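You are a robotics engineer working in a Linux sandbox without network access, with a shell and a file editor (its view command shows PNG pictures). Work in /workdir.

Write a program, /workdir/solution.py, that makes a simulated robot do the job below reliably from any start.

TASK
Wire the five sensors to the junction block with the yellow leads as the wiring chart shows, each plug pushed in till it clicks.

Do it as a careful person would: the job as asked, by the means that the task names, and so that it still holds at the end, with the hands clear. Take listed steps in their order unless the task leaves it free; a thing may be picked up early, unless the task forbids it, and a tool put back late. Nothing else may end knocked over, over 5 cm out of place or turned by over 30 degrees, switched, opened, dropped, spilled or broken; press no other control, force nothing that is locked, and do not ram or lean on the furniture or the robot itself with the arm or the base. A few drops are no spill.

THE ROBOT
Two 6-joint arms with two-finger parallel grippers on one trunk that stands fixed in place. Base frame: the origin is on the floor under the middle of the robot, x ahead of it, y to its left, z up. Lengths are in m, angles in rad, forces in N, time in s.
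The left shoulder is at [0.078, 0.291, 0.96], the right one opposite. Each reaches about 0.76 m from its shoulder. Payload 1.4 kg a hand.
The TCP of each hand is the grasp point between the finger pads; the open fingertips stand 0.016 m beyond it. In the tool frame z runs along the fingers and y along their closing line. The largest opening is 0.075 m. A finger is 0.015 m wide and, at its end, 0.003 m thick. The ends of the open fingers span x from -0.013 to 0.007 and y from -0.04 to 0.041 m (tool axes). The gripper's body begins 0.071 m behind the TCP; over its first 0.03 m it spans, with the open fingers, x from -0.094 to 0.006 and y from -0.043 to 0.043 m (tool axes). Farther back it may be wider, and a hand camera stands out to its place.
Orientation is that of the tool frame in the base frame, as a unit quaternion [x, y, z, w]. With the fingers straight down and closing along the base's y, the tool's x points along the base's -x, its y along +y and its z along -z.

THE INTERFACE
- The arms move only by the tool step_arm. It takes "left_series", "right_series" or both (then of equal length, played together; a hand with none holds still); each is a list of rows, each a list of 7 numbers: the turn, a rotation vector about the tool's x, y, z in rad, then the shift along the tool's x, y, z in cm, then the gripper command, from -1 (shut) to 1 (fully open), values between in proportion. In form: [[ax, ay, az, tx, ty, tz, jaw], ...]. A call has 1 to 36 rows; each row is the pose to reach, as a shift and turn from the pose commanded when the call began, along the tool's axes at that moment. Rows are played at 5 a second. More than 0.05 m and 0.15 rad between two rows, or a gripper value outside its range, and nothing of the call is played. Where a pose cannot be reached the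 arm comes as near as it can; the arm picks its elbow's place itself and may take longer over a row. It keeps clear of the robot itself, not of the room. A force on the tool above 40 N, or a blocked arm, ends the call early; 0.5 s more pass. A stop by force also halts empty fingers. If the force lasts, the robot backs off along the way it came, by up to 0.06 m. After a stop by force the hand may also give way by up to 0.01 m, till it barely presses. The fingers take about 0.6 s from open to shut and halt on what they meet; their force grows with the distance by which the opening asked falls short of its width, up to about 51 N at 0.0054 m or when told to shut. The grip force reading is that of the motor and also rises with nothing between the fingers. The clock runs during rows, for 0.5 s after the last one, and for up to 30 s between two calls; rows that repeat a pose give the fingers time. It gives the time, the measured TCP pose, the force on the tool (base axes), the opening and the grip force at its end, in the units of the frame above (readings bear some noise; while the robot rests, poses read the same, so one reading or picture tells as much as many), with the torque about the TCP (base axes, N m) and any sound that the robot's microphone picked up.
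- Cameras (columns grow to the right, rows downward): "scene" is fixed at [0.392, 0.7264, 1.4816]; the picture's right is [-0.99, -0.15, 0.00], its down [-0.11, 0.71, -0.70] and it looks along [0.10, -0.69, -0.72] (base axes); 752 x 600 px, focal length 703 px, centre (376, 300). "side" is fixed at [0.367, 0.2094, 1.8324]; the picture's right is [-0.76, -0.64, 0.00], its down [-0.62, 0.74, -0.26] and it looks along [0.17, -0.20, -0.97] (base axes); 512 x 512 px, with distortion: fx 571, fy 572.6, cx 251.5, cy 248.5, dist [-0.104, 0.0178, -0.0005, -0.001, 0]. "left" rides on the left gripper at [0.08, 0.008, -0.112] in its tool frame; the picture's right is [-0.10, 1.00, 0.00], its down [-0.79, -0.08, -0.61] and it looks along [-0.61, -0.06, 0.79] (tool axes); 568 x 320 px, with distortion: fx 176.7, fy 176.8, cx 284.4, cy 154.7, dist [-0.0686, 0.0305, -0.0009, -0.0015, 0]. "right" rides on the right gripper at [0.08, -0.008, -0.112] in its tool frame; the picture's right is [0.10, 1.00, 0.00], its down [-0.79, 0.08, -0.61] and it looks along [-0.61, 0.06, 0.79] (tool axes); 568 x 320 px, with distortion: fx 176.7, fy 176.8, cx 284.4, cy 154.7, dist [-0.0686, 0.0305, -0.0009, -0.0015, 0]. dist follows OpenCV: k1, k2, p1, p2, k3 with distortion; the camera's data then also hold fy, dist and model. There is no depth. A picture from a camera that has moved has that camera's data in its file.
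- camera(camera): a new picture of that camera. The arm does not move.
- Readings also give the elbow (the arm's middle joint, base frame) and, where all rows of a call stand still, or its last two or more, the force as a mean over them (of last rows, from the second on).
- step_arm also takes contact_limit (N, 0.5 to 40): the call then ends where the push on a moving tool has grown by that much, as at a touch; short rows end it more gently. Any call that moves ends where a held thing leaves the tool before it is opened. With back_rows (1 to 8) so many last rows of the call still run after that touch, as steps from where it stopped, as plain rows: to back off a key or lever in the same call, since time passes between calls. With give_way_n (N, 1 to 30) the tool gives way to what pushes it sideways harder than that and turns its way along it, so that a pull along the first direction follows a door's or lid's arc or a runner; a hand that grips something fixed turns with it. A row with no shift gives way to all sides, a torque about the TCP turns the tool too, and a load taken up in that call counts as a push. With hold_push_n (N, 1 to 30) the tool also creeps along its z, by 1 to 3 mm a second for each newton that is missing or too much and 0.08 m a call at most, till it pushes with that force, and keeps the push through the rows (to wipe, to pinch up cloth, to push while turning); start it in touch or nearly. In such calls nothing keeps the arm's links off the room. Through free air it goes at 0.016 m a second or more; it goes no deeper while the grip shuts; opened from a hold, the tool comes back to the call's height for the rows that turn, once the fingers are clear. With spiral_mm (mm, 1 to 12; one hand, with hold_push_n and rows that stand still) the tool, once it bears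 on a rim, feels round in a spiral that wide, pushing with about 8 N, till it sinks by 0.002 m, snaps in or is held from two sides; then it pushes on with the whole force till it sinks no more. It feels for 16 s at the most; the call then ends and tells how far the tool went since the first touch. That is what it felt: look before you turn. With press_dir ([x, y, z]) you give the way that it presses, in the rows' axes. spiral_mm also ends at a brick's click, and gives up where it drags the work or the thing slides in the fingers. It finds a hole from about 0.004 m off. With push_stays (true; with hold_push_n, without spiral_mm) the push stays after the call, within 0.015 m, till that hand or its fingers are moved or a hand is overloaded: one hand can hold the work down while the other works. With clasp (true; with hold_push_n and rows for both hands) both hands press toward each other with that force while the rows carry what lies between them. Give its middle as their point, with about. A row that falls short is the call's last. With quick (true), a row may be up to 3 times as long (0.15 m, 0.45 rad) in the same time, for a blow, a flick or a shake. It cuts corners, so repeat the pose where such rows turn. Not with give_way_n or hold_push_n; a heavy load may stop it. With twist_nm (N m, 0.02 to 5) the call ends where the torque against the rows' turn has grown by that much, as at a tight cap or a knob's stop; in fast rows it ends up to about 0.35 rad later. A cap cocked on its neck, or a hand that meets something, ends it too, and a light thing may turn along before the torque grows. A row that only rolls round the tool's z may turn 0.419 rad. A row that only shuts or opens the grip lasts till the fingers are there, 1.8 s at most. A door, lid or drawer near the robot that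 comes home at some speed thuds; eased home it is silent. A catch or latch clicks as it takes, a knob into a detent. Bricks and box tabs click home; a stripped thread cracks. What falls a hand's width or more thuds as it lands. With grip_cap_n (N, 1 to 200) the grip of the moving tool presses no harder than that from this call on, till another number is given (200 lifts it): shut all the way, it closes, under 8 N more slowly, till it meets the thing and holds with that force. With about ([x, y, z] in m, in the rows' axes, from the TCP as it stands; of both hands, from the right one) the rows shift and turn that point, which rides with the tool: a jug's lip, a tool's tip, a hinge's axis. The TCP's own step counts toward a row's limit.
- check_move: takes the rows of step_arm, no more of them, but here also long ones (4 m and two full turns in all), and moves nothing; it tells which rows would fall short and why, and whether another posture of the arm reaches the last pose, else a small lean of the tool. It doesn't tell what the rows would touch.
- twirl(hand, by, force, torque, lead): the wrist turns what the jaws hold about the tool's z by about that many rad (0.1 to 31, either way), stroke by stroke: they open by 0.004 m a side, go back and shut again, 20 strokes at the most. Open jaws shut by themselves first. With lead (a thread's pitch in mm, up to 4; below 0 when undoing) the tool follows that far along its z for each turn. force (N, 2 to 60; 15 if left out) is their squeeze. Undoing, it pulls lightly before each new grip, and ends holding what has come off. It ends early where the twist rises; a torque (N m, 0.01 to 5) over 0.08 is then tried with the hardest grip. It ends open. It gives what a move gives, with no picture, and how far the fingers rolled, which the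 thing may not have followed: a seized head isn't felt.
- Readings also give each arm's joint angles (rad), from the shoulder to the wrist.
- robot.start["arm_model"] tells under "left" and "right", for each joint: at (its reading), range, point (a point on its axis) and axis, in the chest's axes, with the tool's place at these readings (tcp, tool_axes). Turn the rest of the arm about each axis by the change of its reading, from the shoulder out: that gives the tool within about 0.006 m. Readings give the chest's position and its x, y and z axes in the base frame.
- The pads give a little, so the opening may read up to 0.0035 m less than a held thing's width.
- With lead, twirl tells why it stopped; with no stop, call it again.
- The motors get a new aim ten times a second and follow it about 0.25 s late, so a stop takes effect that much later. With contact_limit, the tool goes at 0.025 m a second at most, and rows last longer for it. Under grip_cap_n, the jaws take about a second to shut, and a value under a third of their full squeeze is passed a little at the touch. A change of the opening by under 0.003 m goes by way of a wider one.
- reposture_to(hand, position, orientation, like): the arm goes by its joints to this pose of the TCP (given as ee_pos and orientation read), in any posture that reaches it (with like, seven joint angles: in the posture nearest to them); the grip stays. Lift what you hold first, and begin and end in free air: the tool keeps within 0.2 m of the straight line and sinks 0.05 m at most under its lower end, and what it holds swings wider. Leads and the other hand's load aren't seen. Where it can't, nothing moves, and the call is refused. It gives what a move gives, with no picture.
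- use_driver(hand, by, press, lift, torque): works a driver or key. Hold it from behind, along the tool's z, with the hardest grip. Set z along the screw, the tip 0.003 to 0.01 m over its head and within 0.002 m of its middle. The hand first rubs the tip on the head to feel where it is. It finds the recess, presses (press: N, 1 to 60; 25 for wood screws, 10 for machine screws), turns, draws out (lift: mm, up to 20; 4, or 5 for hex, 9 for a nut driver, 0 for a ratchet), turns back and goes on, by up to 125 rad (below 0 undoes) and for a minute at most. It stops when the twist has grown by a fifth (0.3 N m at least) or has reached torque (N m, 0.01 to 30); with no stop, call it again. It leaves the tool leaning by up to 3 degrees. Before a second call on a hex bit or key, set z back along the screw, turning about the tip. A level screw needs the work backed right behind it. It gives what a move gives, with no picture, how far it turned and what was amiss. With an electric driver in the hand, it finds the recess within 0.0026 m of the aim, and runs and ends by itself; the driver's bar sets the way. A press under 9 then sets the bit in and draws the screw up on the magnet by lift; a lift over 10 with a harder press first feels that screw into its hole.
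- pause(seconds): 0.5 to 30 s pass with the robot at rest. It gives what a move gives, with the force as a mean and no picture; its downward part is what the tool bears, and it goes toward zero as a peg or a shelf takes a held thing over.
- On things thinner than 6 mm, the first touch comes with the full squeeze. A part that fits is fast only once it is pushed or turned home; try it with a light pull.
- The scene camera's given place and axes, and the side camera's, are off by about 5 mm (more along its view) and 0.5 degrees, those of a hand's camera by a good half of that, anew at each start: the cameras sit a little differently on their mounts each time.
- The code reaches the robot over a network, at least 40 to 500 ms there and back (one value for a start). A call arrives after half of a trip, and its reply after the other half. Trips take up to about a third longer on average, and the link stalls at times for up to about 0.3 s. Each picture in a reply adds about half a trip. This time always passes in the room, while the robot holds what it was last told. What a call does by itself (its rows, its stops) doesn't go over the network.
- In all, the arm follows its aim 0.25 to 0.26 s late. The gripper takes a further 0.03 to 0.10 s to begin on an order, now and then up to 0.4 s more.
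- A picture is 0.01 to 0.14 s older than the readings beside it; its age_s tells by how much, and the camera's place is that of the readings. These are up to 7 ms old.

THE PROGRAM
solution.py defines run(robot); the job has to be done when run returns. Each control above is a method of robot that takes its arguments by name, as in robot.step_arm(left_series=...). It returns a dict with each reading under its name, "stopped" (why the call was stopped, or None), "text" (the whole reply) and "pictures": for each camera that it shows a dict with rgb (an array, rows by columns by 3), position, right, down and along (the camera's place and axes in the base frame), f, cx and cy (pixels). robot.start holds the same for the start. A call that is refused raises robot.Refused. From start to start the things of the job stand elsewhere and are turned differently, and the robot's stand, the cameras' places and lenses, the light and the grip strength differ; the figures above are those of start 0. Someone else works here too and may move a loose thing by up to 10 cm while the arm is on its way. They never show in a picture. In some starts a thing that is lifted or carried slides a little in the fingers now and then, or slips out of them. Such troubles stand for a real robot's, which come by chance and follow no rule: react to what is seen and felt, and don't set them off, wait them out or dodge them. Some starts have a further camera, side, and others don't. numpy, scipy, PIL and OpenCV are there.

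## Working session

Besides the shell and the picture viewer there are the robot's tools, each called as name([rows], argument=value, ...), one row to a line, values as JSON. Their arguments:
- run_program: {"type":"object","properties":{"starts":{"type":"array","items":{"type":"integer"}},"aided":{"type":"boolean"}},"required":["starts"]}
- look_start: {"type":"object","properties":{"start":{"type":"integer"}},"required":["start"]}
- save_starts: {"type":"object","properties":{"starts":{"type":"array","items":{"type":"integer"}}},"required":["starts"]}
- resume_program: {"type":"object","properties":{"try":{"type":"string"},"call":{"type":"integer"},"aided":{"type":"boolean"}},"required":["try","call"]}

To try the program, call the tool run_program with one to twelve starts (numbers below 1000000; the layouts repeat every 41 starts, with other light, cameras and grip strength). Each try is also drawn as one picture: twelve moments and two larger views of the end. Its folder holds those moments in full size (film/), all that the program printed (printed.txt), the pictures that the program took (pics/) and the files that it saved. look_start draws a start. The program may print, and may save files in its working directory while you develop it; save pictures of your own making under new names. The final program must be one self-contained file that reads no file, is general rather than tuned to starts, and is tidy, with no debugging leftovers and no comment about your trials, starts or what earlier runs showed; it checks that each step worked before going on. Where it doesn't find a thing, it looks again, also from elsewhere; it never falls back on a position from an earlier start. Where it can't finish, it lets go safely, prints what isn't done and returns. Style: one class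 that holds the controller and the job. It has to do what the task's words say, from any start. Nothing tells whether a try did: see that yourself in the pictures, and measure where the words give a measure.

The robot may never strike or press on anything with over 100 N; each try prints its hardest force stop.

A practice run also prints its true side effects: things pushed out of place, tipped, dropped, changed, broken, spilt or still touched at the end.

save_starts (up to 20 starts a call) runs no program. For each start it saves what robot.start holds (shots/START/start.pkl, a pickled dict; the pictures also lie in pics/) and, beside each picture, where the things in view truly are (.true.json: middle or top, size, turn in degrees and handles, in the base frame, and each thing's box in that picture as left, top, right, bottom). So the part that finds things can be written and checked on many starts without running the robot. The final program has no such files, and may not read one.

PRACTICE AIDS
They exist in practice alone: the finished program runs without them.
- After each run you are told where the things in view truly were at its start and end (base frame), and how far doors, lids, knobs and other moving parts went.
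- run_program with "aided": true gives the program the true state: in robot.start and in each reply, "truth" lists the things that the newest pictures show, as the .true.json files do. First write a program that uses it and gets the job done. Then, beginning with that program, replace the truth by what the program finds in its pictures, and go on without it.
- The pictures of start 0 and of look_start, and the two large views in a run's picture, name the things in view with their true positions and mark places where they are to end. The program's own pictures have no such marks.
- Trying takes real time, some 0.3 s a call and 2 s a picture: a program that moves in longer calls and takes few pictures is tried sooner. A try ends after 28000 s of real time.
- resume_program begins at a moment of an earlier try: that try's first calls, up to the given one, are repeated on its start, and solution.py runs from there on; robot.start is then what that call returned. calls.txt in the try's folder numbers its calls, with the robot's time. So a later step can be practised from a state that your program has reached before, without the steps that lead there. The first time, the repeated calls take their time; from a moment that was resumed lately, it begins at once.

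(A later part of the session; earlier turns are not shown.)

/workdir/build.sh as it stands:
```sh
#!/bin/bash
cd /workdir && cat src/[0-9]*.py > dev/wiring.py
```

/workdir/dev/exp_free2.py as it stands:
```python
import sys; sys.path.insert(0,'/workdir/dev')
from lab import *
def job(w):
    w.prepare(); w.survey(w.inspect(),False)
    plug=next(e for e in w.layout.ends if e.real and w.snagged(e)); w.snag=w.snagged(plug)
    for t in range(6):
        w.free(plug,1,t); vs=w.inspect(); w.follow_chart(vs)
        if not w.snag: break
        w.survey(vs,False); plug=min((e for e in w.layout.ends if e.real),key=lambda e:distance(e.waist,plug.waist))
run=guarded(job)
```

```bash
cd /workdir && cat src/50_hand.py src/60_survey.py
```

```text
    # ------------------------------------------------------------- picking a plug

    def grip_pose(self, plug, style):
        """The pose that grips a lying plug with the fingertips down, and how it is then held."""
        heading = turn(style.yaw * UP) @ plug.way
        rotation = turn(style.lean * heading) @ axes(
            heading * np.sin(style.tilt) - UP * np.cos(style.tilt), heading)
        point = plug.waist + (WAIST - style.back) * plug.way
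        corners = np.vstack([(FINGER[:3] + [-style.toe, style.radius + MM, MM]) * [1, side, 1]
                             for side in (1, -1)]) @ rotation.T + point
        depth = ((corners[:, 2] - self.ground(corners)) / rotation[2, 2]).max()
        pinch = np.array([style.toe, 0, depth])
        way = rotation.T @ heading * np.sign(np.cos(style.yaw))
        return (pose(rotation, point - rotation @ pinch),
                Record(pinch=pinch, way=way, tip=pinch + style.back * way))

    @staticmethod
    def styles(kind, tries=0):
        """Ways to grip, the best first: a plug to plug it in or to shift it, or a cable."""
        yaws, leans = np.array([0, 0.25, -0.25]), np.array([0, 0.13, -0.13, 0.26, -0.26])
        tilts, back, radius, toe = (0.35, 0.25, 0.12), GRIP, PLUG_RADIUS, 0
        if kind != "plug":
            yaws = np.add.outer([0, np.pi], np.linspace(-1, 1, 9)).ravel()
            tilts, back, radius, toe = (0, 0.4, -0.3, -0.55, -0.8), WAIST, CABLE_RADIUS, -0.006
        if kind == "shift":
            leans, radius = np.r_[leans, 0.38, -0.38], PLUG_RADIUS
            back = (WAIST, 0.017, 0.036)[tries % 3]
        return sorted((Record(yaw=yaw, tilt=tilt, lean=lean, back=back, radius=radius, toe=toe * tilt,
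                              cost=1.5 * abs(np.sin(yaw)) + 1.5 * abs(lean) + abs(tilt - tilts[0]))
                       for yaw, tilt, lean in itertools.product(yaws, tilts, leans)),
                      key=lambda style: style.cost)

    def plan_grip(self, hand, plug, styles):
        """The best of these ways to grip that has room and some reach to spare, or None."""
        best, lowest = None, np.inf
        for style in styles if distance(plug.waist[:2], self.links[hand].foot[:2]) < 0.75 else ():
            if style.cost >= lowest:
                break
            tool, held = self.grip_pose(plug, style)
            cost = style.cost + 3 * max(0.12 - self.margin(hand, self.posture(hand, tool)), 0)
            if cost < lowest and held.pinch[2] < 0.0152 and all(
                    self.room(hand, shifted(tool, up * UP)) > 0.003 for up in (0, 0.03)):
                best, lowest = style, cost
        return best

    def opening(self, hand):
        return self.reading[hand + "_opening"]

    def holds_plug(self, hand):
        return 0.011 < self.opening(hand) < 0.0142

    def lower(self, hand, goal):
        """Bring the fingertips down in this pose till they touch the table; the pose there."""
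        self.settle(hand, shifted(goal, 0.013 * UP), np.zeros(3), (0.0015, 0.0015, 0.004))
        for depth in (0.003, 0.006, 0.009, 0.012):
            self.glide(hand, shifted(goal, -depth * UP), 0.004, urge=1.3)
            height = self.tool(hand)[2, 3] - goal[2, 3]
            if height + depth > 0.0025:
                break
        if height > 0.0025:
            # A finger stands on a cable or on the plate's edge: draw it in and go on down.
            self.p('high', *self.err(hand, goal))  #DEV
            self.glide(hand, shifted(goal, height * UP), urge=0.5)
            self.set_jaw(hand, self.jaw[hand] - 0.006, grip_cap_n=GENTLE)
            self.glide(hand, shifted(goal, -0.002 * UP), 0.003, urge=1)
        self.p('landed', *self.err(hand, goal), self.force(hand))  #DEV
        return shifted(goal, min(height, 0) * UP)

    def approach(self, hand, thing, style, fit):
        """Set the open fingers down around a plug or a cable, guided by the hand's camera.

        Gives the pose there, or None.
        """
        def goal(height):
            return shifted(self.grip_pose(thing, style)[0], height * UP)

        self.jaw[hand] = (AJAR + 0.016 * abs(np.sin(style.yaw))) / abs(np.cos(style.yaw))
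        if not self.travel(hand, goal(0.06)):
            return None
        planned = thing.way
        for height, reach, swing in ((0.025, 0.014, np.pi), (0.013, 0.006, 0.3)):
            seen = fit(self.look(hand), thing.waist, thing.way, reach, swing, 9000)
            self.p('pick fit', self.on_plate(seen.waist), seen.way, seen.match)  #DEV
            if seen.match < 0.25:
                thing.missed += 1
                return None
            thing.waist, thing.way, thing.checked, thing.missed = seen.waist, seen.way, True, 0
            if thing.way @ planned < 0.8 or self.room(hand, goal(0)) < -0.002:
                return None
            self.glide(hand, goal(height))
        return self.lower(hand, goal(0))

    def pick(self, hand, plug, style):
        """Grip a lying plug; how it is held, or None."""
        if self.approach(hand, plug, style, self.fit_plug) is None:
            return None
        goal, held = self.grip_pose(plug, style)
        self.set_jaw(hand, PINCH, rows=6, grip_cap_n=GENTLE)
        self.p('gentle', self.opening(hand), *self.err(hand, goal))  #DEV
        self.set_jaw(hand, PINCH, rows=3, grip_cap_n=FIRM)
        self.p('shut', self.opening(hand), self.reading[hand + '_gripper_force'], *self.err(hand, goal))  #DEV
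        if not self.holds_plug(hand):
            self.let_go(hand)
            return None
        held.tip = held.tip + held.way * ((goal - self.tool(hand))[:3, 3] @ plug.way)
        self.glide(hand, shifted(goal, 0.03 * UP), 0.01)
        return held

    def pick_cable(self, hand, spot, style):
        """Grip a cable that lies on the table; how it is held, or None."""
        goal = self.approach(hand, spot, style, self.fit_cable)
        if goal is None:
            return None
        self.glide(hand, goal, push=-2 * UP, urge=1)
        self.set_jaw(hand, 0, rows=6, grip_cap_n=2 * GENTLE)
        self.glide(hand, shifted(goal, 0.02 * UP), 0.01)
        self.p('cable', self.opening(hand)); self.look(hand, False)  #DEV
        if self.opening(hand) < MM:
            self.let_go(hand)
            return None
        return self.grip_pose(spot, style)[1]

    def lay_down(self, hand, held, goal, height):
        """Put what the hand holds on the table, in a pose as for gripping it there."""
        goal = shifted(goal, max(self.table + 0.004 - apply(goal, held.tip)[2], MM) * UP)
        if self.travel(hand, shifted(goal, 0.025 * UP), height):
            self.glide(hand, goal, 0.008)
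        self.let_go(hand)

    def let_go(self, hand):
        self.pull[hand] = np.zeros(6)
        self.glide(hand, self.tool(hand), urge=1)
        self.set_jaw(hand, max(AJAR, self.opening(hand) + 0.012), rows=3, grip_cap_n=FIRM)
        self.glide(hand, shifted(self.tool(hand), 0.04 * UP), 0.01)

    # ------------------------------------------------- turning a plug and plugging it in

    def holding(self, held, tip, azimuth, slant=0.0):
        """The tool's pose with a held plug's tip here and its tail slanting away by so much."""
        out = turn(azimuth * UP) @ self.plate[:3, 0]
        tilt = self.angle(held) - slant
        rotation = axes(out * np.sin(tilt) - UP * np.cos(tilt), -out)
        return pose(rotation, tip - rotation @ held.tip)

    @staticmethod
    def angle(held):
        """The angle between a held plug and the fingers."""
        return np.arctan2(held.way[0], held.way[2])

    @staticmethod
    def turned(held, angle):
        """The held plug once it has turned in the fingers to this angle."""
        way = np.array([np.sin(angle), 0, np.cos(angle)])
        centre = held.pinch - 0.0015 * held.way
        return Record(pinch=centre + 0.0015 * way, way=way,
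                      tip=centre + way * np.linalg.norm(held.tip - centre))

    def plan_seat(self, hand, held, socket):
        """The best azimuth from which to plug in, or None."""
        options = []
        for azimuth in np.arange(-1.6, 1.61, 0.2):
            tool = self.holding(held, self.mouth(socket), azimuth)
            room = min(self.room(hand, shifted(tool, -PIN * UP), -15 * UP, held.tip),
                       self.room(hand, shifted(tool, 0.03 * UP)))
            if room > 0.002:
                options.append(Record(azimuth=azimuth,
                                      cost=0.5 * abs(azimuth) + 100 * max(0.012 - room, 0)))
        return min(options, key=lambda option: option.cost, default=None)

    def pivot_pose(self, held, plan, slant):
        """The pose in which the held plug touches the wall at this slant."""
        clear = max(PIN_RADIUS * np.cos(slant), PLUG_RADIUS * np.cos(slant) - PIN * np.sin(slant))
        return self.holding(self.turned(held, plan.angle + slant),
                            plan.spot + clear * self.plate[:3, 0], plan.azimuth, slant)

    def plan_pivot(self, hand, held, socket):
        """Where and how far to turn a held plug so that it can go into this socket, or None."""
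        apart = np.abs(WALLS[:, 1] - SOCKETS[socket, 1])
        walls, tolls = np.flatnonzero(apart < 0.2), 1.5 * apart + 0.3 * self.wall_misses
        for other in self.seated:
            tolls += 0.5 * np.exp(-((WALLS[:, 1] - SOCKETS[other, 1]) / 0.06) ** 2)
        plans = []
        for angle in (0.6, 0.48, 0.38, 0.28, 0.18):
            seat = self.plan_seat(hand, self.turned(held, angle + 0.05), socket)
            for wall, azimuth in itertools.product(walls, (0, 0.25, -0.25) if seat else ()):
                cost = seat.cost + abs(angle - 0.4) + 2 * abs(azimuth) + tolls[wall]
                plans.append(Record(wall=wall, spot=apply(self.plate, WALLS[wall]),
                                    azimuth=azimuth, angle=angle, cost=cost))
        for plan in sorted(plans, key=lambda plan: plan.cost):
            if all(self.room(hand, self.pivot_pose(held, plan, slant), -3 * self.plate[:3, 0],
                             held.tip) > 0.002 for slant in (self.angle(held) - plan.angle, 0.1)):
                return plan
        return None

    def pivot(self, hand, held, plan):
        """Stand the plug upright in a light grip by pressing it against a wall; how it is held."""
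        out, slant = turn(plan.azimuth * UP) @ self.plate[:3, 0], self.angle(held) - plan.angle
        start = self.pivot_pose(held, plan, slant)
        if not self.travel(hand, shifted(start, 0.012 * out + 0.01 * UP)):
            return None
        self.look(hand)
        if not self.holds_plug(hand):
            return None
        self.settle(hand, shifted(start, 0.003 * out), held.tip, (0.004, 0.004, 0.002), 2)
        self.set_jaw(hand, PINCH, rows=4, grip_cap_n=LIGHT)
        flat, gaps = apply(self.pivot_pose(held, plan, 0), held.pinch), [1, 1]
        for push in np.arange(0.8, 6.3, 0.6):
            slant = max(slant - 0.3, 0)
            if not (self.glide(hand, self.pivot_pose(held, plan, slant), 0.003, -push * out, held.tip)
                    and self.holds_plug(hand)):
                break
            gaps.append((apply(self.tool(hand), held.pinch) - flat) @ out)
            if gaps[-1] < -0.0043 or (gaps[-1] < 0.0005 and gaps[-2] - gaps[-1] < 0.0012):
                break
        self.p('pivot', push, np.round(1000 * np.array(gaps[2:]), 1), self.reading[hand + '_gripper_force'])  #DEV
        self.set_jaw(hand, 0 if self.holds_plug(hand) else PINCH, rows=3, grip_cap_n=FIRM)
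        view = self.look(hand, fix=False)
        wall = self.surface(view, plan.spot, self.plate[:3, 0])
        self.report(hand, self.turned(held, plan.angle), 'flat')  #DEV
        self.glide(hand, shifted(self.tool(hand), 0.006 * out), 0.01)
        self.glide(hand, shifted(self.tool(hand), 0.006 * out + 0.04 * UP))
        if not self.holds_plug(hand):
            return None
        return self.report(hand, self.see_held([view, self.look(hand)], self.turned(held, plan.angle), wall), 'walled' if wall else 'unwalled')  #DEV
        return self.see_held([view, self.look(hand)], self.turned(held, plan.angle), wall)

    def press(self, hand, held, rotation, force):
        """Push the held plug down where it stands; how high its tip then is."""
        goal = pose(rotation, apply(self.tool(hand), held.tip) - rotation @ held.tip)
        self.glide(hand, goal, 0.002, -force * UP, held.tip, urge=1)
        self.p('press', force, np.round(1000 * (apply(self.tool(hand), held.tip) - self.at_mouth), 1), self.force(hand))  #DEV
        return apply(self.tool(hand), held.tip)[2]

    def push_home(self, hand, held, tool):
        """Lower the plug from over its socket, push it in and rock it; True once it clicks."""
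        heard, top = len(self.sounds), apply(tool, held.tip)
        for _ in range(3):
            self.settle(hand, shifted(tool, 0.004 * UP), held.tip, (0.0007, 0.0007, 0.002), 3)
            self.look(hand)
            if distance(apply(self.tool(hand), held.tip)[:2], top[:2]) < MM:
                break
        self.glide(hand, shifted(tool, -0.002 * UP), 0.002, urge=1)
        self.look(hand, False); self.report(hand, held, 'touch')  #DEV
        side, depths = tool[:3, 1], []
        for force, nod, roll in ((4, 0, 0), (9, 0, 0), (15, 0, 0), (16, 0.12, 0), (16, -0.12, 0),
                                 (17, 0, 0.1), (17, 0, -0.1), (20, 0, 0)):
            rock = turn(nod * side + roll * np.cross(side, UP))
            depths.append(top[2] - self.press(hand, held, rock @ tool[:3, :3], force))
            if "snap" in self.sounds[heard:]:
                return True
            if force == 15 and depths[2] < 0.005 and depths[2] - depths[0] < 0.002:
                break
        self.look(hand, False); self.report(hand, held, 'failed')  #DEV
        self.press(hand, held, tool[:3, :3], 1)
        return "snap" in self.sounds[heard:]

    def seat(self, hand, held, socket):
        """Plug in an upright plug, feeling around if its pin misses the hole; True if it clicks."""
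        def over(plan, ahead, aside):
            tool = self.holding(held, self.mouth(socket), plan.azimuth)
            return shifted(tool, (ahead * np.cross(tool[:3, 1], UP) + aside * tool[:3, 1]) * MM)

        self.at_mouth = self.mouth(socket)  #DEV
        for height, *offset in ((0.1, 0, 0), (0, -2, 0), (0, 2, 0), (CRUISE, 0, 0), (0, -4, 0),
                                (0, 0, 2), (0, 0, -2)):
            plan = self.plan_seat(hand, held, socket)
            if not plan:
                break
            tool = over(plan, *offset)
            near = distance(tool[:2, 3], self.tool(hand)[:2, 3]) < 0.045
            if not self.travel(hand, shifted(tool, 0.02 * UP), height if near else CRUISE):
                break
            views = [self.look(hand)]
            self.settle(hand, shifted(tool, 0.008 * UP), held.tip, 0.003, 2)
            seen = self.see_held(views + [self.look(hand)], held)
            self.report(hand, held, 'over'); self.report(hand, seen, 'again')  #DEV
            if not self.holds_plug(hand) or seen.match < 0.14:
                break
            if distance(seen.tip, held.tip) > 0.003:
                held, plan = seen, self.plan_seat(hand, seen, socket)
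                if not plan:
                    break
                tool = over(plan, 0, 0)
                self.glide(hand, shifted(tool, 0.01 * UP))
            if self.push_home(hand, held, tool):
                return True
            self.glide(hand, shifted(self.tool(hand), 0.02 * UP), 0.005)
        return False

    # ------------------------------------------------------------ telling the leads apart

    def mouth(self, socket):
        return apply(self.plate, SOCKETS[socket])

    def loose_plugs(self, views, count):
        """The count best plugs that these views show, each plug once."""
        for view in views:
            view.plugs = getattr(view, "plugs", None) or self.find_plugs(view)
        plugs = []
        for plug in sorted((p for view in views for p in view.plugs), key=lambda p: -p.match):
            bodies = [other.waist + np.arange(-0.02, 0.021, 0.005)[:, None] * other.way
                      for other in plugs]
            if plug.match > 0.25 and all(distance(b, plug.waist).min() > 0.0095 for b in bodies):
                plugs.append(Record(**vars(plug), socket=None, checked=False, missed=0))
        for plug, old in itertools.product(plugs, self.layout.ends if self.layout else []):
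            if old.socket is None and distance(plug.waist, old.waist) < 0.012:
                plug.missed = old.missed
                if old.checked and abs(plug.way @ old.way) > 0.9:
                    plug.waist, plug.way, plug.checked = old.waist, old.way, True
        return plugs[:count]

    def remembered(self, ends):
        """What the last survey says against each two of these ends being one lead's.

        As in a layout's regrets, the last two rows and columns stand for ends that aren't seen.
        """
        if not self.layout:
            return 0
        apart = distance([[end.waist] for end in ends], [old.waist for old in self.layout.ends])
        apart = np.pad(apart, (0, 2), constant_values=0.05)
        stayed = apart < 0.012
        moves = np.where(stayed, 0, 1 + 30 * apart + 6 * stayed.any(0) + 6 * stayed.any(1)[:, None])
        costs = moves[:, None, :, None] + moves[None, :, None, :] + self.layout.regrets / 2
        return np.minimum(costs.min((2, 3)), 20)

    def reopen(self, socket):
        """Note that a plug has come out of this socket, and which lead it belongs to."""
        self.seated.remove(socket)
        if self.layout and self.wiring[socket] in self.seated:
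            self.layout.ends[:0] = [Record(waist=self.mouth(s), socket=s)
                                    for s in (socket, self.wiring[socket])]
            self.layout.regrets = np.pad(self.layout.regrets, (2, 0), constant_values=100)
            self.layout.regrets[[0, 1], [1, 0]] = 0

    @staticmethod
    def regrets(costs, count):
        """For each two ends, how much dearer the cheapest count pairs get if they are a pair."""
        @functools.lru_cache(None)
        def best(free, pairs):
            if pairs == 0 or len(free) < 2 * pairs:
                return 1e6 * pairs
            first, rest = min(free), free - {min(free)}
            return min(best(rest, pairs),
                       *(costs[first, other] + best(rest - {other}, pairs - 1) for other in rest))

        ends = range(len(costs))
        totals = costs + [[best(frozenset(ends) - {a, b}, count - 1) if a != b else 1e6
                           for b in ends] for a in ends]
        return totals - totals.min()

    def clutter(self, views, places):
        """How much lies on the table around each of these places for a plug."""
        around = np.array(list(itertools.product(np.arange(-0.04, 0.031, 0.005),
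                                                 np.arange(-0.024, 0.025, 0.003))))
        points = [place.waist + around @ [place.way, np.cross(UP, place.way)] for place in places]
        black, _, cable, valid = sum(sample(self.lead_maps(view), project(view, points)).mean(1)
                                     for view in views).T
        return (black + cable + 0.01) / (valid + 0.05)

    def sort_out(self, views):
        """The loose plugs and the seated ends of unfinished leads, each with its mate if seen."""
        unfinished = [pair for pair in self.wiring.items() if not set(pair) <= self.seated]
        plugs = self.loose_plugs(views, len(SOCKETS) - len(self.seated) + 2)
        if not plugs:
            return None
        ends = plugs + [Record(waist=self.mouth(s), socket=s)
                        for s, _ in unfinished if s in self.seated]
        traces, lines = zip(*(self.trace(view, plugs) for view in views))
        loose, known = len(plugs), len(ends)
        costs = np.full((known + 2,) * 2, 10.0)
        costs[:loose, :loose] = np.minimum(np.mean(traces, 0) + np.min(traces, 0), 44) / 2
        places = np.array([end.waist for end in ends])
        costs[:known, :known] += 100 * (distance(places[:, None], places) > LEAD + 0.07)
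        costs += self.remembered(ends)
        for plug, own in zip(plugs, zip(*lines)):
            plug.line = min(own, key=lambda line: line.cost)
        doubts = np.array([70 * max(0.5 - plug.match, 0) + 0.5 * plug.line.cost + 4 * plug.missed
                           for plug in plugs] + [-1000] * (known - loose) + [24, 24])
        regrets = self.regrets(costs + doubts + doubts[:, None],
                               min(len(unfinished), known + 2) // 2)
        for end, row, doubt in zip(ends, regrets, doubts):
            end.real = row.min() < 1e-6
            end.mate = ends[row.argmin()] if end.real and row.argmin() < known else None
            end.margin, end.doubt = np.sort(row)[1], doubt
            end.other, end.tied = (end.mate or end).waist, (end.mate or end).socket is not None
        sure = sum(bool(end.mate) and end.doubt < 12 and (end.socket is None or end.margin > 6)
                   for end in ends) == len(unfinished)
        return Record(ends=ends, regrets=regrets, sure=sure, views=views)

    def look_from(self, hand, tilt, asides):
        """Views from a hand over the plate at these distances from its middle."""
        views, self.jaw[hand] = [], 0.075
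        for y in asides:
            place = apply(self.plate, [0.04 + 0.1 * tilt, y * HANDS[hand], CRUISE])
            self.travel(hand, pose(axes((np.sin(tilt), 0, -np.cos(tilt)), (-1, 0, 0)), place))
            views.append(self.look(hand))
        self.park(hand)
        return views

    def above_sockets(self, view):
        """The colours that a view shows where each socket's plug would stand."""
        points = self.mouth(slice(None))[:, None] + np.arange(0, 0.056, 0.002)[:, None] * UP
        colours = sample(view.rgb, project(view, points))
        return np.log(colours / np.percentile(view.rgb, 75, axis=(0, 1)) + 0.1)

    def inspect(self):
        """Clear views from the fixed cameras; a socket that looks empty again counts as open."""
        for hand in HANDS:
            self.park(hand)
        views = [self.look(name) for name in self.cameras]
        if views and self.seated:
            change = np.mean([np.abs(self.above_sockets(view) - self.empty[view.name])
                              for view in views], (0, 2, 3))
            socket = min(self.seated, key=lambda s: change[s])
            if change[socket] < 0.35: self.p('FAINT', socket, change[socket])  #DEV
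            if change[socket] < (0.7 if "pop" in self.sounds else 0.18):
                self.p('UNSEATED', socket)  #DEV
                self.reopen(socket)
        self.sounds = []
        return views

    def survey(self, views, closely):
        """See how the leads lie, by these views and where needed from the hands as well."""
        layout = None if closely else self.sort_out(views)
        if not (layout and layout.sure):
            for hand in HANDS:
                views = views + self.look_from(hand, 0.1, [0.32, 0.1])
            layout = self.sort_out(views)
        self.layout = layout
```

```bash
cd /workdir && cat dev/lab.py dev/ck.py dev/sm.py dev/lg.sh dev/ed.py
```

```text
import sys, pickle, os, time
sys.path.insert(0,'/workdir/dev')
from wiring import *
np.set_printoptions(precision=4,suppress=True,linewidth=170)
def true_plate(P): return pose(np.eye(3),[0.265+0.05*round((P[0,3]-0.265)/0.05),0.04+0.05*round((P[1,3]-0.04)/0.05),0.772])
def upgrade(s):
    if s.layout and len(s.layout.regrets)==len(s.layout.ends):
        s.layout.regrets=np.pad(s.layout.regrets,(0,2),constant_values=34)
        for e in s.layout.ends: e.missed=0
class Lab(Wiring):
    """development wrapper: logs, checkpoints"""
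    def __init__(s,robot,state=None):
        s.out=open('out.txt','w',buffering=1); s.log=[]
        if state:
            super().__init__(Record(start=pickle.load(open('/workdir/shots/0/start.pkl','rb')))); s.__dict__.update(pickle.load(open(state,'rb'))); s.robot=robot; s.pattern=s.plug_pattern()
            upgrade(s)
            s.reading.update({k:v for k,v in robot.start.items()})
        else: super().__init__(robot); s.calls=0
        outer=s
        class R:
            start=robot.start; Refused=robot.Refused
            def __getattr__(_,n):
                f=getattr(robot,n)
                def g(**kw):
                    outer.calls+=1; r=f(**kw)
                    if 'truth' in r: outer.truth=r['truth']
                    if n!='camera':
                        for l in r['text'].split('\n'):
                            if l.strip() and not l.startswith(('left_','right_','chest','clock','left joints','right joints','stops so')): outer.p('   >>',n,l)
                    return r
                return g
        s.robot=R(); s.truth=robot.start.get('truth')
    def p(s,*a): print(f'[{s.calls} {s.reading["clock"]:.0f}s]',' '.join(str(round(x,4) if isinstance(x,float) else x) for x in a).replace('array','').replace('namespace','').replace('np.float64',''),file=s.out)
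    def look(s,name,fix=True,tag=''):
        e0=s.tool(name) if name in HANDS else None; v=super().look(name,fix)
        if fix and name in HANDS and (not v.fixed or np.abs(s.err(name,e0)[0]).max()>4): s.p('look',name,v.fixed,np.round(v.support),*s.err(name,e0))
        s.log.append(dict(cam=name,tag=f'{s.calls} {tag}',pic=dict(rgb=v.rgb.astype(np.uint8)),view={k:x for k,x in v.__dict__.items() if k not in('rgb','maps')},plate=s.plate,truth=s.truth,seated=set(s.seated),
                     tool={h:s.tool(h) for h in HANDS},error={h:s.error[h].copy() for h in HANDS},r={k:x for k,x in s.reading.items() if k not in('pictures','arm_model','truth')}))
        return v
    def inspect(s):
        for h in HANDS: s.park(h)
        s.checkpoint(); return super().inspect()
    def sort_out(s,views):
        t=time.time(); lay=super().sort_out(views)
        if lay: s.p('survey',len(views),'sure' if lay.sure else 'UNSURE',s.judge(lay,[l['truth'] for l in s.log[-len(views):] if l['truth']]),f'{time.time()-t:.0f}s')
        else: s.p('survey none')
        return lay
    def judge(s,lay,truths):
        """compare a layout with the truth"""
        P={}
        for k,tr in enumerate(truths):
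            s.truth=tr; lead=None; n=0
            for t in tr:
                if t['name']=='sensor lead': lead=np.array(t['centre']); n=0
                if t['name']=='sensor plug':
                    n+=1; c=apply(s.own(),t['centre']); key=next((q for q in P if distance(q,c)<0.004),tuple(c))
                    if P.get(key) is None: P[key]=lead if n<3 else None
        out=[]
        def near(e):
            c=e.waist+(0.013*UP if e.socket is not None else 0.0055*e.way); q=min(P,key=lambda q:distance(q,c)); return q if distance(q,c)<0.014 else None
        for i,e in enumerate(lay.ends):
            xy='%.0f,%.0f'%tuple(1000*s.on_plate(e.waist)[:2])
            if e.socket is not None: out.append(f'margin {e.margin:.0f}')
            elif e.real and (e.doubt>8 or not e.mate): out.append(f'{xy}:m{e.match:.2f}l{e.line.cost:.0f}'+('' if e.mate else ' single'))
            if P and e.real:
                a=near(e)
                if a is None: out.append(f'FALSE {xy}')
                elif e.mate and near(e.mate) and id(e)<id(e.mate):
                    la,lb=P[a],P[near(e.mate)]
                    if la is not None and lb is not None and distance(la,lb)>0.004: out.append(('NOTE WRONGMATE' if e.tied or e.socket is not None else 'swap')+f' {xy} {e.margin:.0f}')
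        return ' '.join(out)
    def checkpoint(s,name=None):
        pickle.dump({k:({a:b for a,b in v.items() if a!='pictures'} if k=='reading' else Record(**{**vars(v),'views':[]}) if k=='layout' and v else v) for k,v in s.__dict__.items() if k not in('out','log','robot')},open(f'state_{s.calls}.pkl','wb')); s.p('CHECKPOINT',name)
    def save(s): pickle.dump(s.log,open('log.pkl','wb'))
    def tplugs(s): return [t for t in s.truth if t['name']=='sensor plug']
    def tnear(s,p):
        t=min(s.tplugs(),key=lambda t:np.linalg.norm(np.subtract(t['centre'],p))); return np.array(t['centre']),t['tilt'],t['yaw']
    def own(s): return s.plate@np.linalg.inv(true_plate(s.plate))
    def tleads(s):
        L=[]
        for t in s.truth:
            if t['name']=='sensor lead' or (t['name']=='sensor plug' and (not L or len(L[-1])==2)): L.append([])
            if t['name']=='sensor plug': L[-1].append(Record(c=apply(s.own(),t['centre']),tilt=t['tilt']))
        return L
    def report(s,h,held,tag):
        T=s.tool(h); c=held.tip-0.0225*held.way; out=''
        P=[p for l in s.tleads() for p in l if np.linalg.norm(p.c-apply(T,c))<0.02] if s.truth else []
        if P: out=f'err {np.round(1000*(apply(np.linalg.inv(T),P[0].c)-c),1)} tilt {P[0].tilt} at {np.round(1000*s.on_plate(P[0].c),1)}'
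        s.p(tag,'est',np.round(held.tip*1000,1),round(np.degrees(np.arctan2(held.way[0],held.way[2]))),round(getattr(held,'match',0),2),'tilt',round(np.degrees(np.arccos(-T[2,:3]@held.way))),out); return held
    def err(s,h,goal):
        t=s.tool(h); return np.round((t[:3,3]-goal[:3,3])*1000,1),np.round(np.degrees(Rotation.from_matrix(t[:3,:3]@goal[:3,:3].T).as_rotvec()),1)
    def go(s,h,goal,**kw):
        q=s.posture(h,goal)
        if s.margin(h,q)<0: s.p('MARGIN',s.margin(h,q),q)
        return s.play(h,[q],**kw)
def guarded(f,state=None):
    def run(robot):
        w=Lab(robot,state)
        try: f(w)
        except Exception:
            import traceback; w.p(traceback.format_exc()); print(traceback.format_exc())
        w.save()
    return run
# end-state check from the truth of aided runs
import sys,re; sys.path.insert(0,'/workdir/dev')
from vis import *; from lab import true_plate
WANT={frozenset(p) for p in [(7,0),(8,4),(6,3),(5,1),(9,2)]}
for d in sorted(glob.glob('/workdir/runs/%03d_start*'%int(sys.argv[1]))):
    L=pickle.load(open(d+'/log.pkl','rb')); P=np.linalg.inv(true_plate(L[-1]['plate'])); pairs=set(); bad=set(); got=set()
    for l in L[-2:]:
        if l['cam'] in HANDS or not l['truth']: continue
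        cur=None
        for t in l['truth']:
            if t['name']=='sensor lead': cur=[]
            if t['name']=='sensor plug':
                c=apply(P,t['centre']); e=distance(SOCKETS+0.0135*UP,c); s=int(e.argmin())
                if e[s]>0.003: bad.add(tuple(np.round(1000*c).astype(int).tolist()))
                else: got.add(s)
                if cur is not None:
                    cur.append(s if e[s]<0.01 else -1)
                    if len(cur)==2: pairs.add(frozenset(cur)); cur=None
    o=open(d+'/out.txt').read()
    print(d.split('/')[-1],'GOOD' if pairs<=WANT and not bad and 'All five' in open(d+'/printed.txt').read() else 'BAD',len(pairs),len(got),[sorted(p) for p in pairs-WANT] or '',bad or '',
          'calls',o.strip().split('\n')[-1].split()[0][1:],' '.join(f'{k.strip()}:{o.count(k)}' for k in(' PLUG',' SHIFT',' DRAG','ASIDE',' tow','pop','thud','left the tool','leant','force on','WRONGMATE','FALSE','Traceback') if o.count(k)))
# one line per attempt
import sys,re,glob
for d in sorted(glob.glob('/workdir/runs/%03d_start%s'%(int(sys.argv[1]),sys.argv[2] if len(sys.argv)>2 else '*'))):
    print('==',d[-11:]); cur=''
    for l in open(d+'/out.txt'):
        t=l.split(); n=t[0][1:] if t else ''
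        if re.search(r'\] (PLUG|SHIFT|DRAG)',l):
            if cur: print(cur)
            x=re.findall(r'-?\d*\.\d*',(l+'[').split('[',2)[2])[:2]; h=re.search(r"'(l|r)",l)
            cur=f"{n} {t[2][0]}{t[3] if t[2]=='PLUG' else ''}{h.group(1) if h else '-'} {float(x[0])*1000:.0f},{float(x[1])*1000:.0f}" if len(x)>1 else l.strip()
        elif ' high ' in l: cur+=' high'
        elif ' shut ' in l: cur+=' o%.1f'%(1000*float(t[3]))
        elif 'walled est' in l and 'err' in l: cur+=(' U' if 'unw' in l else ' w')
        elif 'touch est' in l and 'err' in l: cur+=' t'+l.split('tilt')[-1].split()[0]
        elif 'snap' in l: cur+=' OK'
        elif '>>' in l: cur+=' R' if 'out of reach' in l else ' LEFT' if 'left the tool' in l else ' {'+' '.join(t[4:])[:60]+'}'
        elif 'Error' in l or 'NOTE' in l: cur+=' !'+l.strip()[:100]
    print(cur, l.split(']')[0])
#!/bin/bash
# lg.sh run_start from to
r=$(printf "%03d_start%s" ${1%_*} ${1#*_})
awk -v a=$2 -v b=$3 '{n=substr($1,2)+0; if(n>=a&&n<=b){$2="";print}}' /workdir/runs/$r/out.txt | grep -vE "${4:-CHECKPOINT}" | cut -c1-${5:-140}
def sub(f,a,b):
    f='/workdir/'+(f if '.' in f else __import__('glob').glob(f'src/{f}*',root_dir='/workdir')[0]); s=open(f).read(); assert a in s,(f,a); open(f,'w').write(s.replace(a,b))
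def cut(f,a,b,new):
    f='/workdir/'+(f if '.' in f else __import__('glob').glob(f'src/{f}*',root_dir='/workdir')[0]); s=open(f).read(); i=s.index(a); j=s.index(b,i+1) if b else len(s); open(f,'w').write(s[:i]+new+s[j:])
```

```bash
cd /workdir && ./build.sh && cp dev/exp_free2.py solution.py
```

```text
(no output)
```

run_program(starts=[15,56,4,45,19,60,17], aided=true)

```text
start 15: the program ran to its end; ended at 275 s after 119 calls; force stops 0; side effects: none; picture: runs/032_start15/film.png
truly, at the start (base frame, m): sensor lead middle [0.475, 0.039, 0.744]; sensor plug middle [0.49, 0.315, 0.747], turned -95.0 degrees; sensor plug middle [0.47, -0.237, 0.747], turned -1.0 degrees; sensor lead middle [0.515, 0.101, 0.743]; sensor plug middle [0.471, 0.375, 0.747], turned 9.0 degrees; sensor plug middle [0.559, -0.172, 0.747], turned 10.0 degrees; sensor lead middle [0.493, 0.113, 0.745]; sensor plug middle [0.532, 0.387, 0.747], turned -3.0 degrees; sensor plug middle [0.464, -0.161, 0.747], turned -96.0 degrees; sensor lead middle [0.632, -0.132, 0.743]; sensor plug middle [0.635, 0.144, 0.747], turned -5.0 degrees; sensor plug middle [0.633, -0.409, 0.747], turned -7.0 degrees; sensor lead middle [0.674, -0.059, 0.745]; sensor plug middle [0.731, 0.211, 0.747], turned -7.0 degrees; sensor plug middle [0.605, -0.327, 0.747], turned -108.0 degrees
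truly, at the end (base frame, m): sensor lead middle [0.475, 0.039, 0.744]; sensor plug middle [0.49, 0.315, 0.747], turned -95.0 degrees; sensor plug middle [0.47, -0.237, 0.747], turned -1.0 degrees; sensor lead middle [0.515, 0.101, 0.743]; sensor plug middle [0.471, 0.375, 0.747], turned 9.0 degrees; sensor plug middle [0.559, -0.172, 0.747], turned 10.0 degrees; sensor lead middle [0.493, 0.113, 0.745]; sensor plug middle [0.532, 0.387, 0.747], turned -3.0 degrees; sensor plug middle [0.464, -0.161, 0.747], turned -96.0 degrees; sensor lead middle [0.632, -0.132, 0.743]; sensor plug middle [0.635, 0.145, 0.747], turned -6.0 degrees; sensor plug middle [0.633, -0.409, 0.747], turned -3.0 degrees; sensor lead middle [0.675, -0.059, 0.745]; sensor plug middle [0.749, 0.207, 0.747], turned -15.0 degrees; sensor plug middle [0.606, -0.327, 0.747], turned -104.0 degrees; pump cover middle [0.1, 0.815, 0.747], turned -5.0 degrees

start 56: the program ran to its end; ended at 296 s after 135 calls; force stops 0; side effects: none; picture: runs/032_start56/film.png
truly, at the start (base frame, m): sensor lead middle [0.475, 0.039, 0.744]; sensor plug middle [0.49, 0.315, 0.747], turned -95.0 degrees; sensor plug middle [0.469, -0.237, 0.747], turned -1.0 degrees; sensor lead middle [0.515, 0.101, 0.743]; sensor plug middle [0.471, 0.374, 0.747], turned 9.0 degrees; sensor plug middle [0.559, -0.172, 0.747], turned 10.0 degrees; sensor lead middle [0.493, 0.113, 0.745]; sensor plug middle [0.532, 0.387, 0.747], turned -3.0 degrees; sensor plug middle [0.464, -0.161, 0.747], turned -96.0 degrees; sensor lead middle [0.632, -0.133, 0.743]; sensor plug middle [0.635, 0.144, 0.747], turned -5.0 degrees; sensor plug middle [0.633, -0.409, 0.747], turned -7.0 degrees; sensor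 lead middle [0.674, -0.059, 0.745]; sensor plug middle [0.731, 0.211, 0.747], turned -7.0 degrees; sensor plug middle [0.605, -0.328, 0.747], turned -108.0 degrees; foot bush middle [0.397, -0.558, 0.755], turned 180.0 degrees
truly, at the end (base frame, m): sensor lead middle [0.475, 0.039, 0.744]; sensor plug middle [0.49, 0.315, 0.747], turned -95.0 degrees; sensor plug middle [0.469, -0.237, 0.747], turned -1.0 degrees; sensor lead middle [0.515, 0.101, 0.743]; sensor plug middle [0.471, 0.374, 0.747], turned 9.0 degrees; sensor plug middle [0.559, -0.172, 0.747], turned 10.0 degrees; sensor lead middle [0.493, 0.113, 0.745]; sensor plug middle [0.532, 0.387, 0.747], turned -3.0 degrees; sensor plug middle [0.464, -0.161, 0.747], turned -96.0 degrees; sensor lead middle [0.632, -0.133, 0.743]; sensor plug middle [0.635, 0.144, 0.747], turned -4.0 degrees; sensor plug middle [0.633, -0.409, 0.747], turned -5.0 degrees; sensor lead middle [0.674, -0.059, 0.745]; sensor plug middle [0.737, 0.21, 0.747], turned -19.0 degrees; sensor plug middle [0.605, -0.328, 0.747], turned -102.0 degrees

start 4: the program ran to its end; ended at 198 s after 83 calls; force stops 0; side effects: none; picture: runs/032_start4/film.png
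truly, at the start (base frame, m): sensor lead middle [0.488, 0.157, 0.743]; sensor plug middle [0.494, 0.43, 0.747], turned 6.0 degrees; sensor plug middle [0.486, -0.115, 0.747], turned 19.0 degrees; sensor lead middle [0.51, -0.017, 0.744]; sensor plug middle [0.463, 0.255, 0.747], turned -82.0 degrees; sensor plug middle [0.547, -0.291, 0.747], turned 8.0 degrees; sensor lead middle [0.581, 0.063, 0.743]; sensor plug middle [0.584, 0.341, 0.747], turned 0.0 degrees; sensor plug middle [0.578, -0.214, 0.747], turned 0.0 degrees; sensor lead middle [0.609, 0.152, 0.743]; sensor plug middle [0.623, 0.429, 0.747], turned -2.0 degrees; sensor plug middle [0.594, -0.124, 0.747], turned -3.0 degrees; sensor lead middle [0.676, 0.181, 0.745]; sensor plug middle [0.649, 0.457, 0.747], turned 6.0 degrees; sensor plug middle [0.699, -0.093, 0.747], turned -179.0 degrees; foot bush middle [0.397, -0.458, 0.755], turned 180.0 degrees
truly, at the end (base frame, m): sensor lead middle [0.488, 0.156, 0.743]; sensor plug middle [0.494, 0.43, 0.747], turned 2.0 degrees; sensor plug middle [0.468, -0.118, 0.747], turned 7.0 degrees; sensor lead middle [0.51, -0.017, 0.744]; sensor plug middle [0.463, 0.255, 0.747], turned -85.0 degrees; sensor plug middle [0.547, -0.291, 0.747], turned 8.0 degrees; sensor lead middle [0.582, 0.063, 0.743]; sensor plug middle [0.584, 0.341, 0.747], turned 3.0 degrees; sensor plug middle [0.578, -0.214, 0.747], turned 0.0 degrees; sensor lead middle [0.55, 0.127, 0.745]; sensor plug middle [0.623, 0.392, 0.747], turned 2.0 degrees; sensor plug middle [0.497, -0.141, 0.747], turned 15.0 degrees; sensor lead middle [0.664, 0.175, 0.745]; sensor plug middle [0.65, 0.451, 0.747], turned 4.0 degrees; sensor plug middle [0.658, -0.096, 0.747], turned 163.0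 degrees; foot bush middle [0.397, -0.503, 0.755], turned 180.0 degrees

start 45: the program ran to its end; ended at 284 s after 116 calls; force stops 0; side effects: none; picture: runs/032_start45/film.png
truly, at the start (base frame, m): sensor lead middle [0.488, 0.157, 0.743]; sensor plug middle [0.494, 0.43, 0.747], turned 6.0 degrees; sensor plug middle [0.486, -0.115, 0.747], turned 19.0 degrees; sensor lead middle [0.51, -0.017, 0.744]; sensor plug middle [0.463, 0.255, 0.747], turned -82.0 degrees; sensor plug middle [0.547, -0.291, 0.747], turned 8.0 degrees; sensor lead middle [0.581, 0.063, 0.743]; sensor plug middle [0.584, 0.341, 0.747], turned 0.0 degrees; sensor plug middle [0.578, -0.214, 0.747], turned 0.0 degrees; sensor lead middle [0.609, 0.152, 0.743]; sensor plug middle [0.623, 0.429, 0.747], turned -2.0 degrees; sensor plug middle [0.594, -0.124, 0.747], turned -3.0 degrees; sensor lead middle [0.676, 0.181, 0.745]; sensor plug middle [0.649, 0.457, 0.747], turned 6.0 degrees; sensor plug middle [0.699, -0.093, 0.747], turned -179.0 degrees; foot bush middle [0.397, -0.458, 0.755], turned 180.0 degrees
truly, at the end (base frame, m): sensor lead middle [0.488, 0.157, 0.743]; sensor plug middle [0.494, 0.43, 0.747], turned 5.0 degrees; sensor plug middle [0.486, -0.115, 0.747], turned 17.0 degrees; sensor lead middle [0.511, -0.019, 0.744]; sensor plug middle [0.464, 0.254, 0.747], turned -90.0 degrees; sensor plug middle [0.547, -0.293, 0.747], turned 15.0 degrees; sensor lead middle [0.582, 0.064, 0.743]; sensor plug middle [0.584, 0.341, 0.747], turned 0.0 degrees; sensor plug middle [0.578, -0.214, 0.747], turned -7.0 degrees; sensor lead middle [0.607, 0.152, 0.743]; sensor plug middle [0.623, 0.429, 0.747], turned 4.0 degrees; sensor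 plug middle [0.594, -0.125, 0.747], turned 3.0 degrees; sensor lead middle [0.598, 0.196, 0.747]; sensor plug middle [0.656, 0.454, 0.747], turned -6.0 degrees; sensor plug middle [0.484, 0.014, 0.749], turned -31.0 degrees; foot bush middle [0.397, -0.503, 0.755], turned 180.0 degrees

start 19: the program ran to its end; ended at 169 s after 60 calls; force stops 1, the hardest at 40 N; side effects: none; picture: runs/032_start19/film.png
truly, at the start (base frame, m): sensor lead middle [0.392, -0.011, 0.745]; sensor plug middle [0.375, 0.264, 0.747], turned -177.0 degrees; sensor plug middle [0.393, -0.288, 0.747], turned -3.0 degrees; sensor lead middle [0.401, 0.063, 0.745]; sensor plug middle [0.396, 0.34, 0.747], turned -175.0 degrees; sensor plug middle [0.383, -0.213, 0.747], turned -13.0 degrees; sensor lead middle [0.466, 0.097, 0.743]; sensor plug middle [0.436, 0.372, 0.747], turned 7.0 degrees; sensor plug middle [0.496, -0.179, 0.747], turned 7.0 degrees; sensor lead middle [0.424, -0.032, 0.743]; sensor plug middle [0.41, 0.245, 0.747], turned 6.0 degrees; sensor plug middle [0.438, -0.309, 0.747], turned 4.0 degrees; sensor lead middle [0.594, 0.073, 0.744]; sensor plug middle [0.642, 0.346, 0.747], turned -12.0 degrees; sensor plug middle [0.547, -0.2, 0.747], turned 171.0 degrees; wiring chart middle [0.678, 0.006, 0.873], turned -92.0 degrees
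truly, at the end (base frame, m): sensor lead middle [0.392, -0.011, 0.745]; sensor plug middle [0.375, 0.264, 0.747], turned -177.0 degrees; sensor plug middle [0.393, -0.288, 0.747], turned -3.0 degrees; sensor lead middle [0.401, 0.063, 0.745]; sensor plug middle [0.396, 0.34, 0.747], turned -175.0 degrees; sensor plug middle [0.383, -0.213, 0.747], turned -13.0 degrees; sensor lead middle [0.465, 0.096, 0.743]; sensor plug middle [0.432, 0.371, 0.747], turned 115.0 degrees; sensor plug middle [0.496, -0.179, 0.747], turned 13.0 degrees; sensor lead middle [0.424, -0.032, 0.743]; sensor plug middle [0.41, 0.245, 0.747], turned 6.0 degrees; sensor plug middle [0.438, -0.309, 0.747], turned 4.0 degrees; sensor lead middle [0.501, 0.209, 0.751]; sensor plug middle [0.399, 0.386, 0.752], turned -67.0 degrees; sensor plug middle [0.519, -0.026, 0.747], turned 6.0 degrees; foot bush middle [0.297, -0.558, 0.755], turned 180.0 degrees

start 60: the program ran to its end; ended at 216 s after 83 calls; force stops 0; side effects: none; picture: runs/032_start60/film.png
truly, at the start (base frame, m): sensor lead middle [0.392, -0.011, 0.745]; sensor plug middle [0.375, 0.264, 0.747], turned -177.0 degrees; sensor plug middle [0.393, -0.288, 0.747], turned -3.0 degrees; sensor lead middle [0.401, 0.063, 0.745]; sensor plug middle [0.396, 0.34, 0.747], turned -175.0 degrees; sensor plug middle [0.383, -0.213, 0.747], turned -13.0 degrees; sensor lead middle [0.466, 0.097, 0.743]; sensor plug middle [0.436, 0.372, 0.747], turned 7.0 degrees; sensor plug middle [0.496, -0.179, 0.747], turned 7.0 degrees; sensor lead middle [0.424, -0.032, 0.743]; sensor plug middle [0.41, 0.245, 0.747], turned 6.0 degrees; sensor plug middle [0.438, -0.309, 0.747], turned 4.0 degrees; sensor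 lead middle [0.594, 0.073, 0.744]; sensor plug middle [0.642, 0.346, 0.747], turned -12.0 degrees; sensor plug middle [0.547, -0.2, 0.747], turned 171.0 degrees; foot bush middle [0.297, -0.558, 0.755], turned 180.0 degrees
truly, at the end (base frame, m): sensor lead middle [0.392, -0.011, 0.745]; sensor plug middle [0.375, 0.264, 0.747], turned -177.0 degrees; sensor plug middle [0.393, -0.288, 0.747], turned -3.0 degrees; sensor lead middle [0.401, 0.063, 0.745]; sensor plug middle [0.396, 0.34, 0.747], turned -175.0 degrees; sensor plug middle [0.383, -0.213, 0.747], turned -13.0 degrees; sensor lead middle [0.466, 0.097, 0.743]; sensor plug middle [0.435, 0.372, 0.747], turned 72.0 degrees; sensor plug middle [0.496, -0.179, 0.747], turned 16.0 degrees; sensor lead middle [0.424, -0.032, 0.743]; sensor plug middle [0.41, 0.245, 0.747], turned 6.0 degrees; sensor plug middle [0.438, -0.309, 0.747], turned 4.0 degrees; sensor lead middle [0.501, 0.206, 0.751]; sensor plug middle [0.374, 0.357, 0.749], turned -22.0 degrees; sensor plug middle [0.515, -0.025, 0.747], turned 0.0 degrees; foot bush middle [0.297, -0.558, 0.755], turned 180.0 degrees

start 17: the program ran to its end; ended at 162 s after 59 calls; force stops 0; side effects: none; picture: runs/032_start17/film.png
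truly, at the start (base frame, m): sensor lead middle [0.365, 0.17, 0.743]; sensor plug middle [0.378, 0.446, 0.747], turned 51.0 degrees; sensor plug middle [0.362, -0.106, 0.747], turned 5.0 degrees; sensor lead middle [0.38, 0.084, 0.743]; sensor plug middle [0.39, 0.36, 0.747], turned -7.0 degrees; sensor plug middle [0.384, -0.193, 0.747], turned -3.0 degrees; sensor lead middle [0.438, 0.162, 0.743]; sensor plug middle [0.453, 0.438, 0.747], turned -3.0 degrees; sensor plug middle [0.424, -0.115, 0.747], turned 3.0 degrees; sensor lead middle [0.407, 0.082, 0.747]; sensor plug middle [0.464, 0.353, 0.747], turned 173.0 degrees; sensor plug middle [0.337, -0.184, 0.747], turned -10.0 degrees; sensor lead middle [0.532, -0.006, 0.743]; sensor plug middle [0.487, 0.268, 0.747], turned 12.0 degrees; sensor plug middle [0.583, -0.278, 0.747], turned 12.0 degrees; wiring chart middle [0.676, 0.114, 0.873], turned -101.0 degrees
truly, at the end (base frame, m): sensor lead middle [0.365, 0.17, 0.743]; sensor plug middle [0.378, 0.446, 0.747], turned 51.0 degrees; sensor plug middle [0.362, -0.106, 0.747], turned 5.0 degrees; sensor lead middle [0.38, 0.084, 0.743]; sensor plug middle [0.39, 0.36, 0.747], turned -7.0 degrees; sensor plug middle [0.384, -0.193, 0.747], turned -3.0 degrees; sensor lead middle [0.438, 0.162, 0.743]; sensor plug middle [0.453, 0.438, 0.747], turned -3.0 degrees; sensor plug middle [0.424, -0.115, 0.747], turned 3.0 degrees; sensor lead middle [0.407, 0.082, 0.747]; sensor plug middle [0.464, 0.353, 0.747], turned 173.0 degrees; sensor plug middle [0.337, -0.184, 0.747], turned -10.0 degrees; sensor lead middle [0.456, -0.019, 0.743]; sensor plug middle [0.484, 0.257, 0.747], turned 1.0 degrees; sensor plug middle [0.431, -0.295, 0.747], turned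 5.0 degrees; guide bush middle [0.247, -0.548, 0.753], turned 180.0 degrees
```

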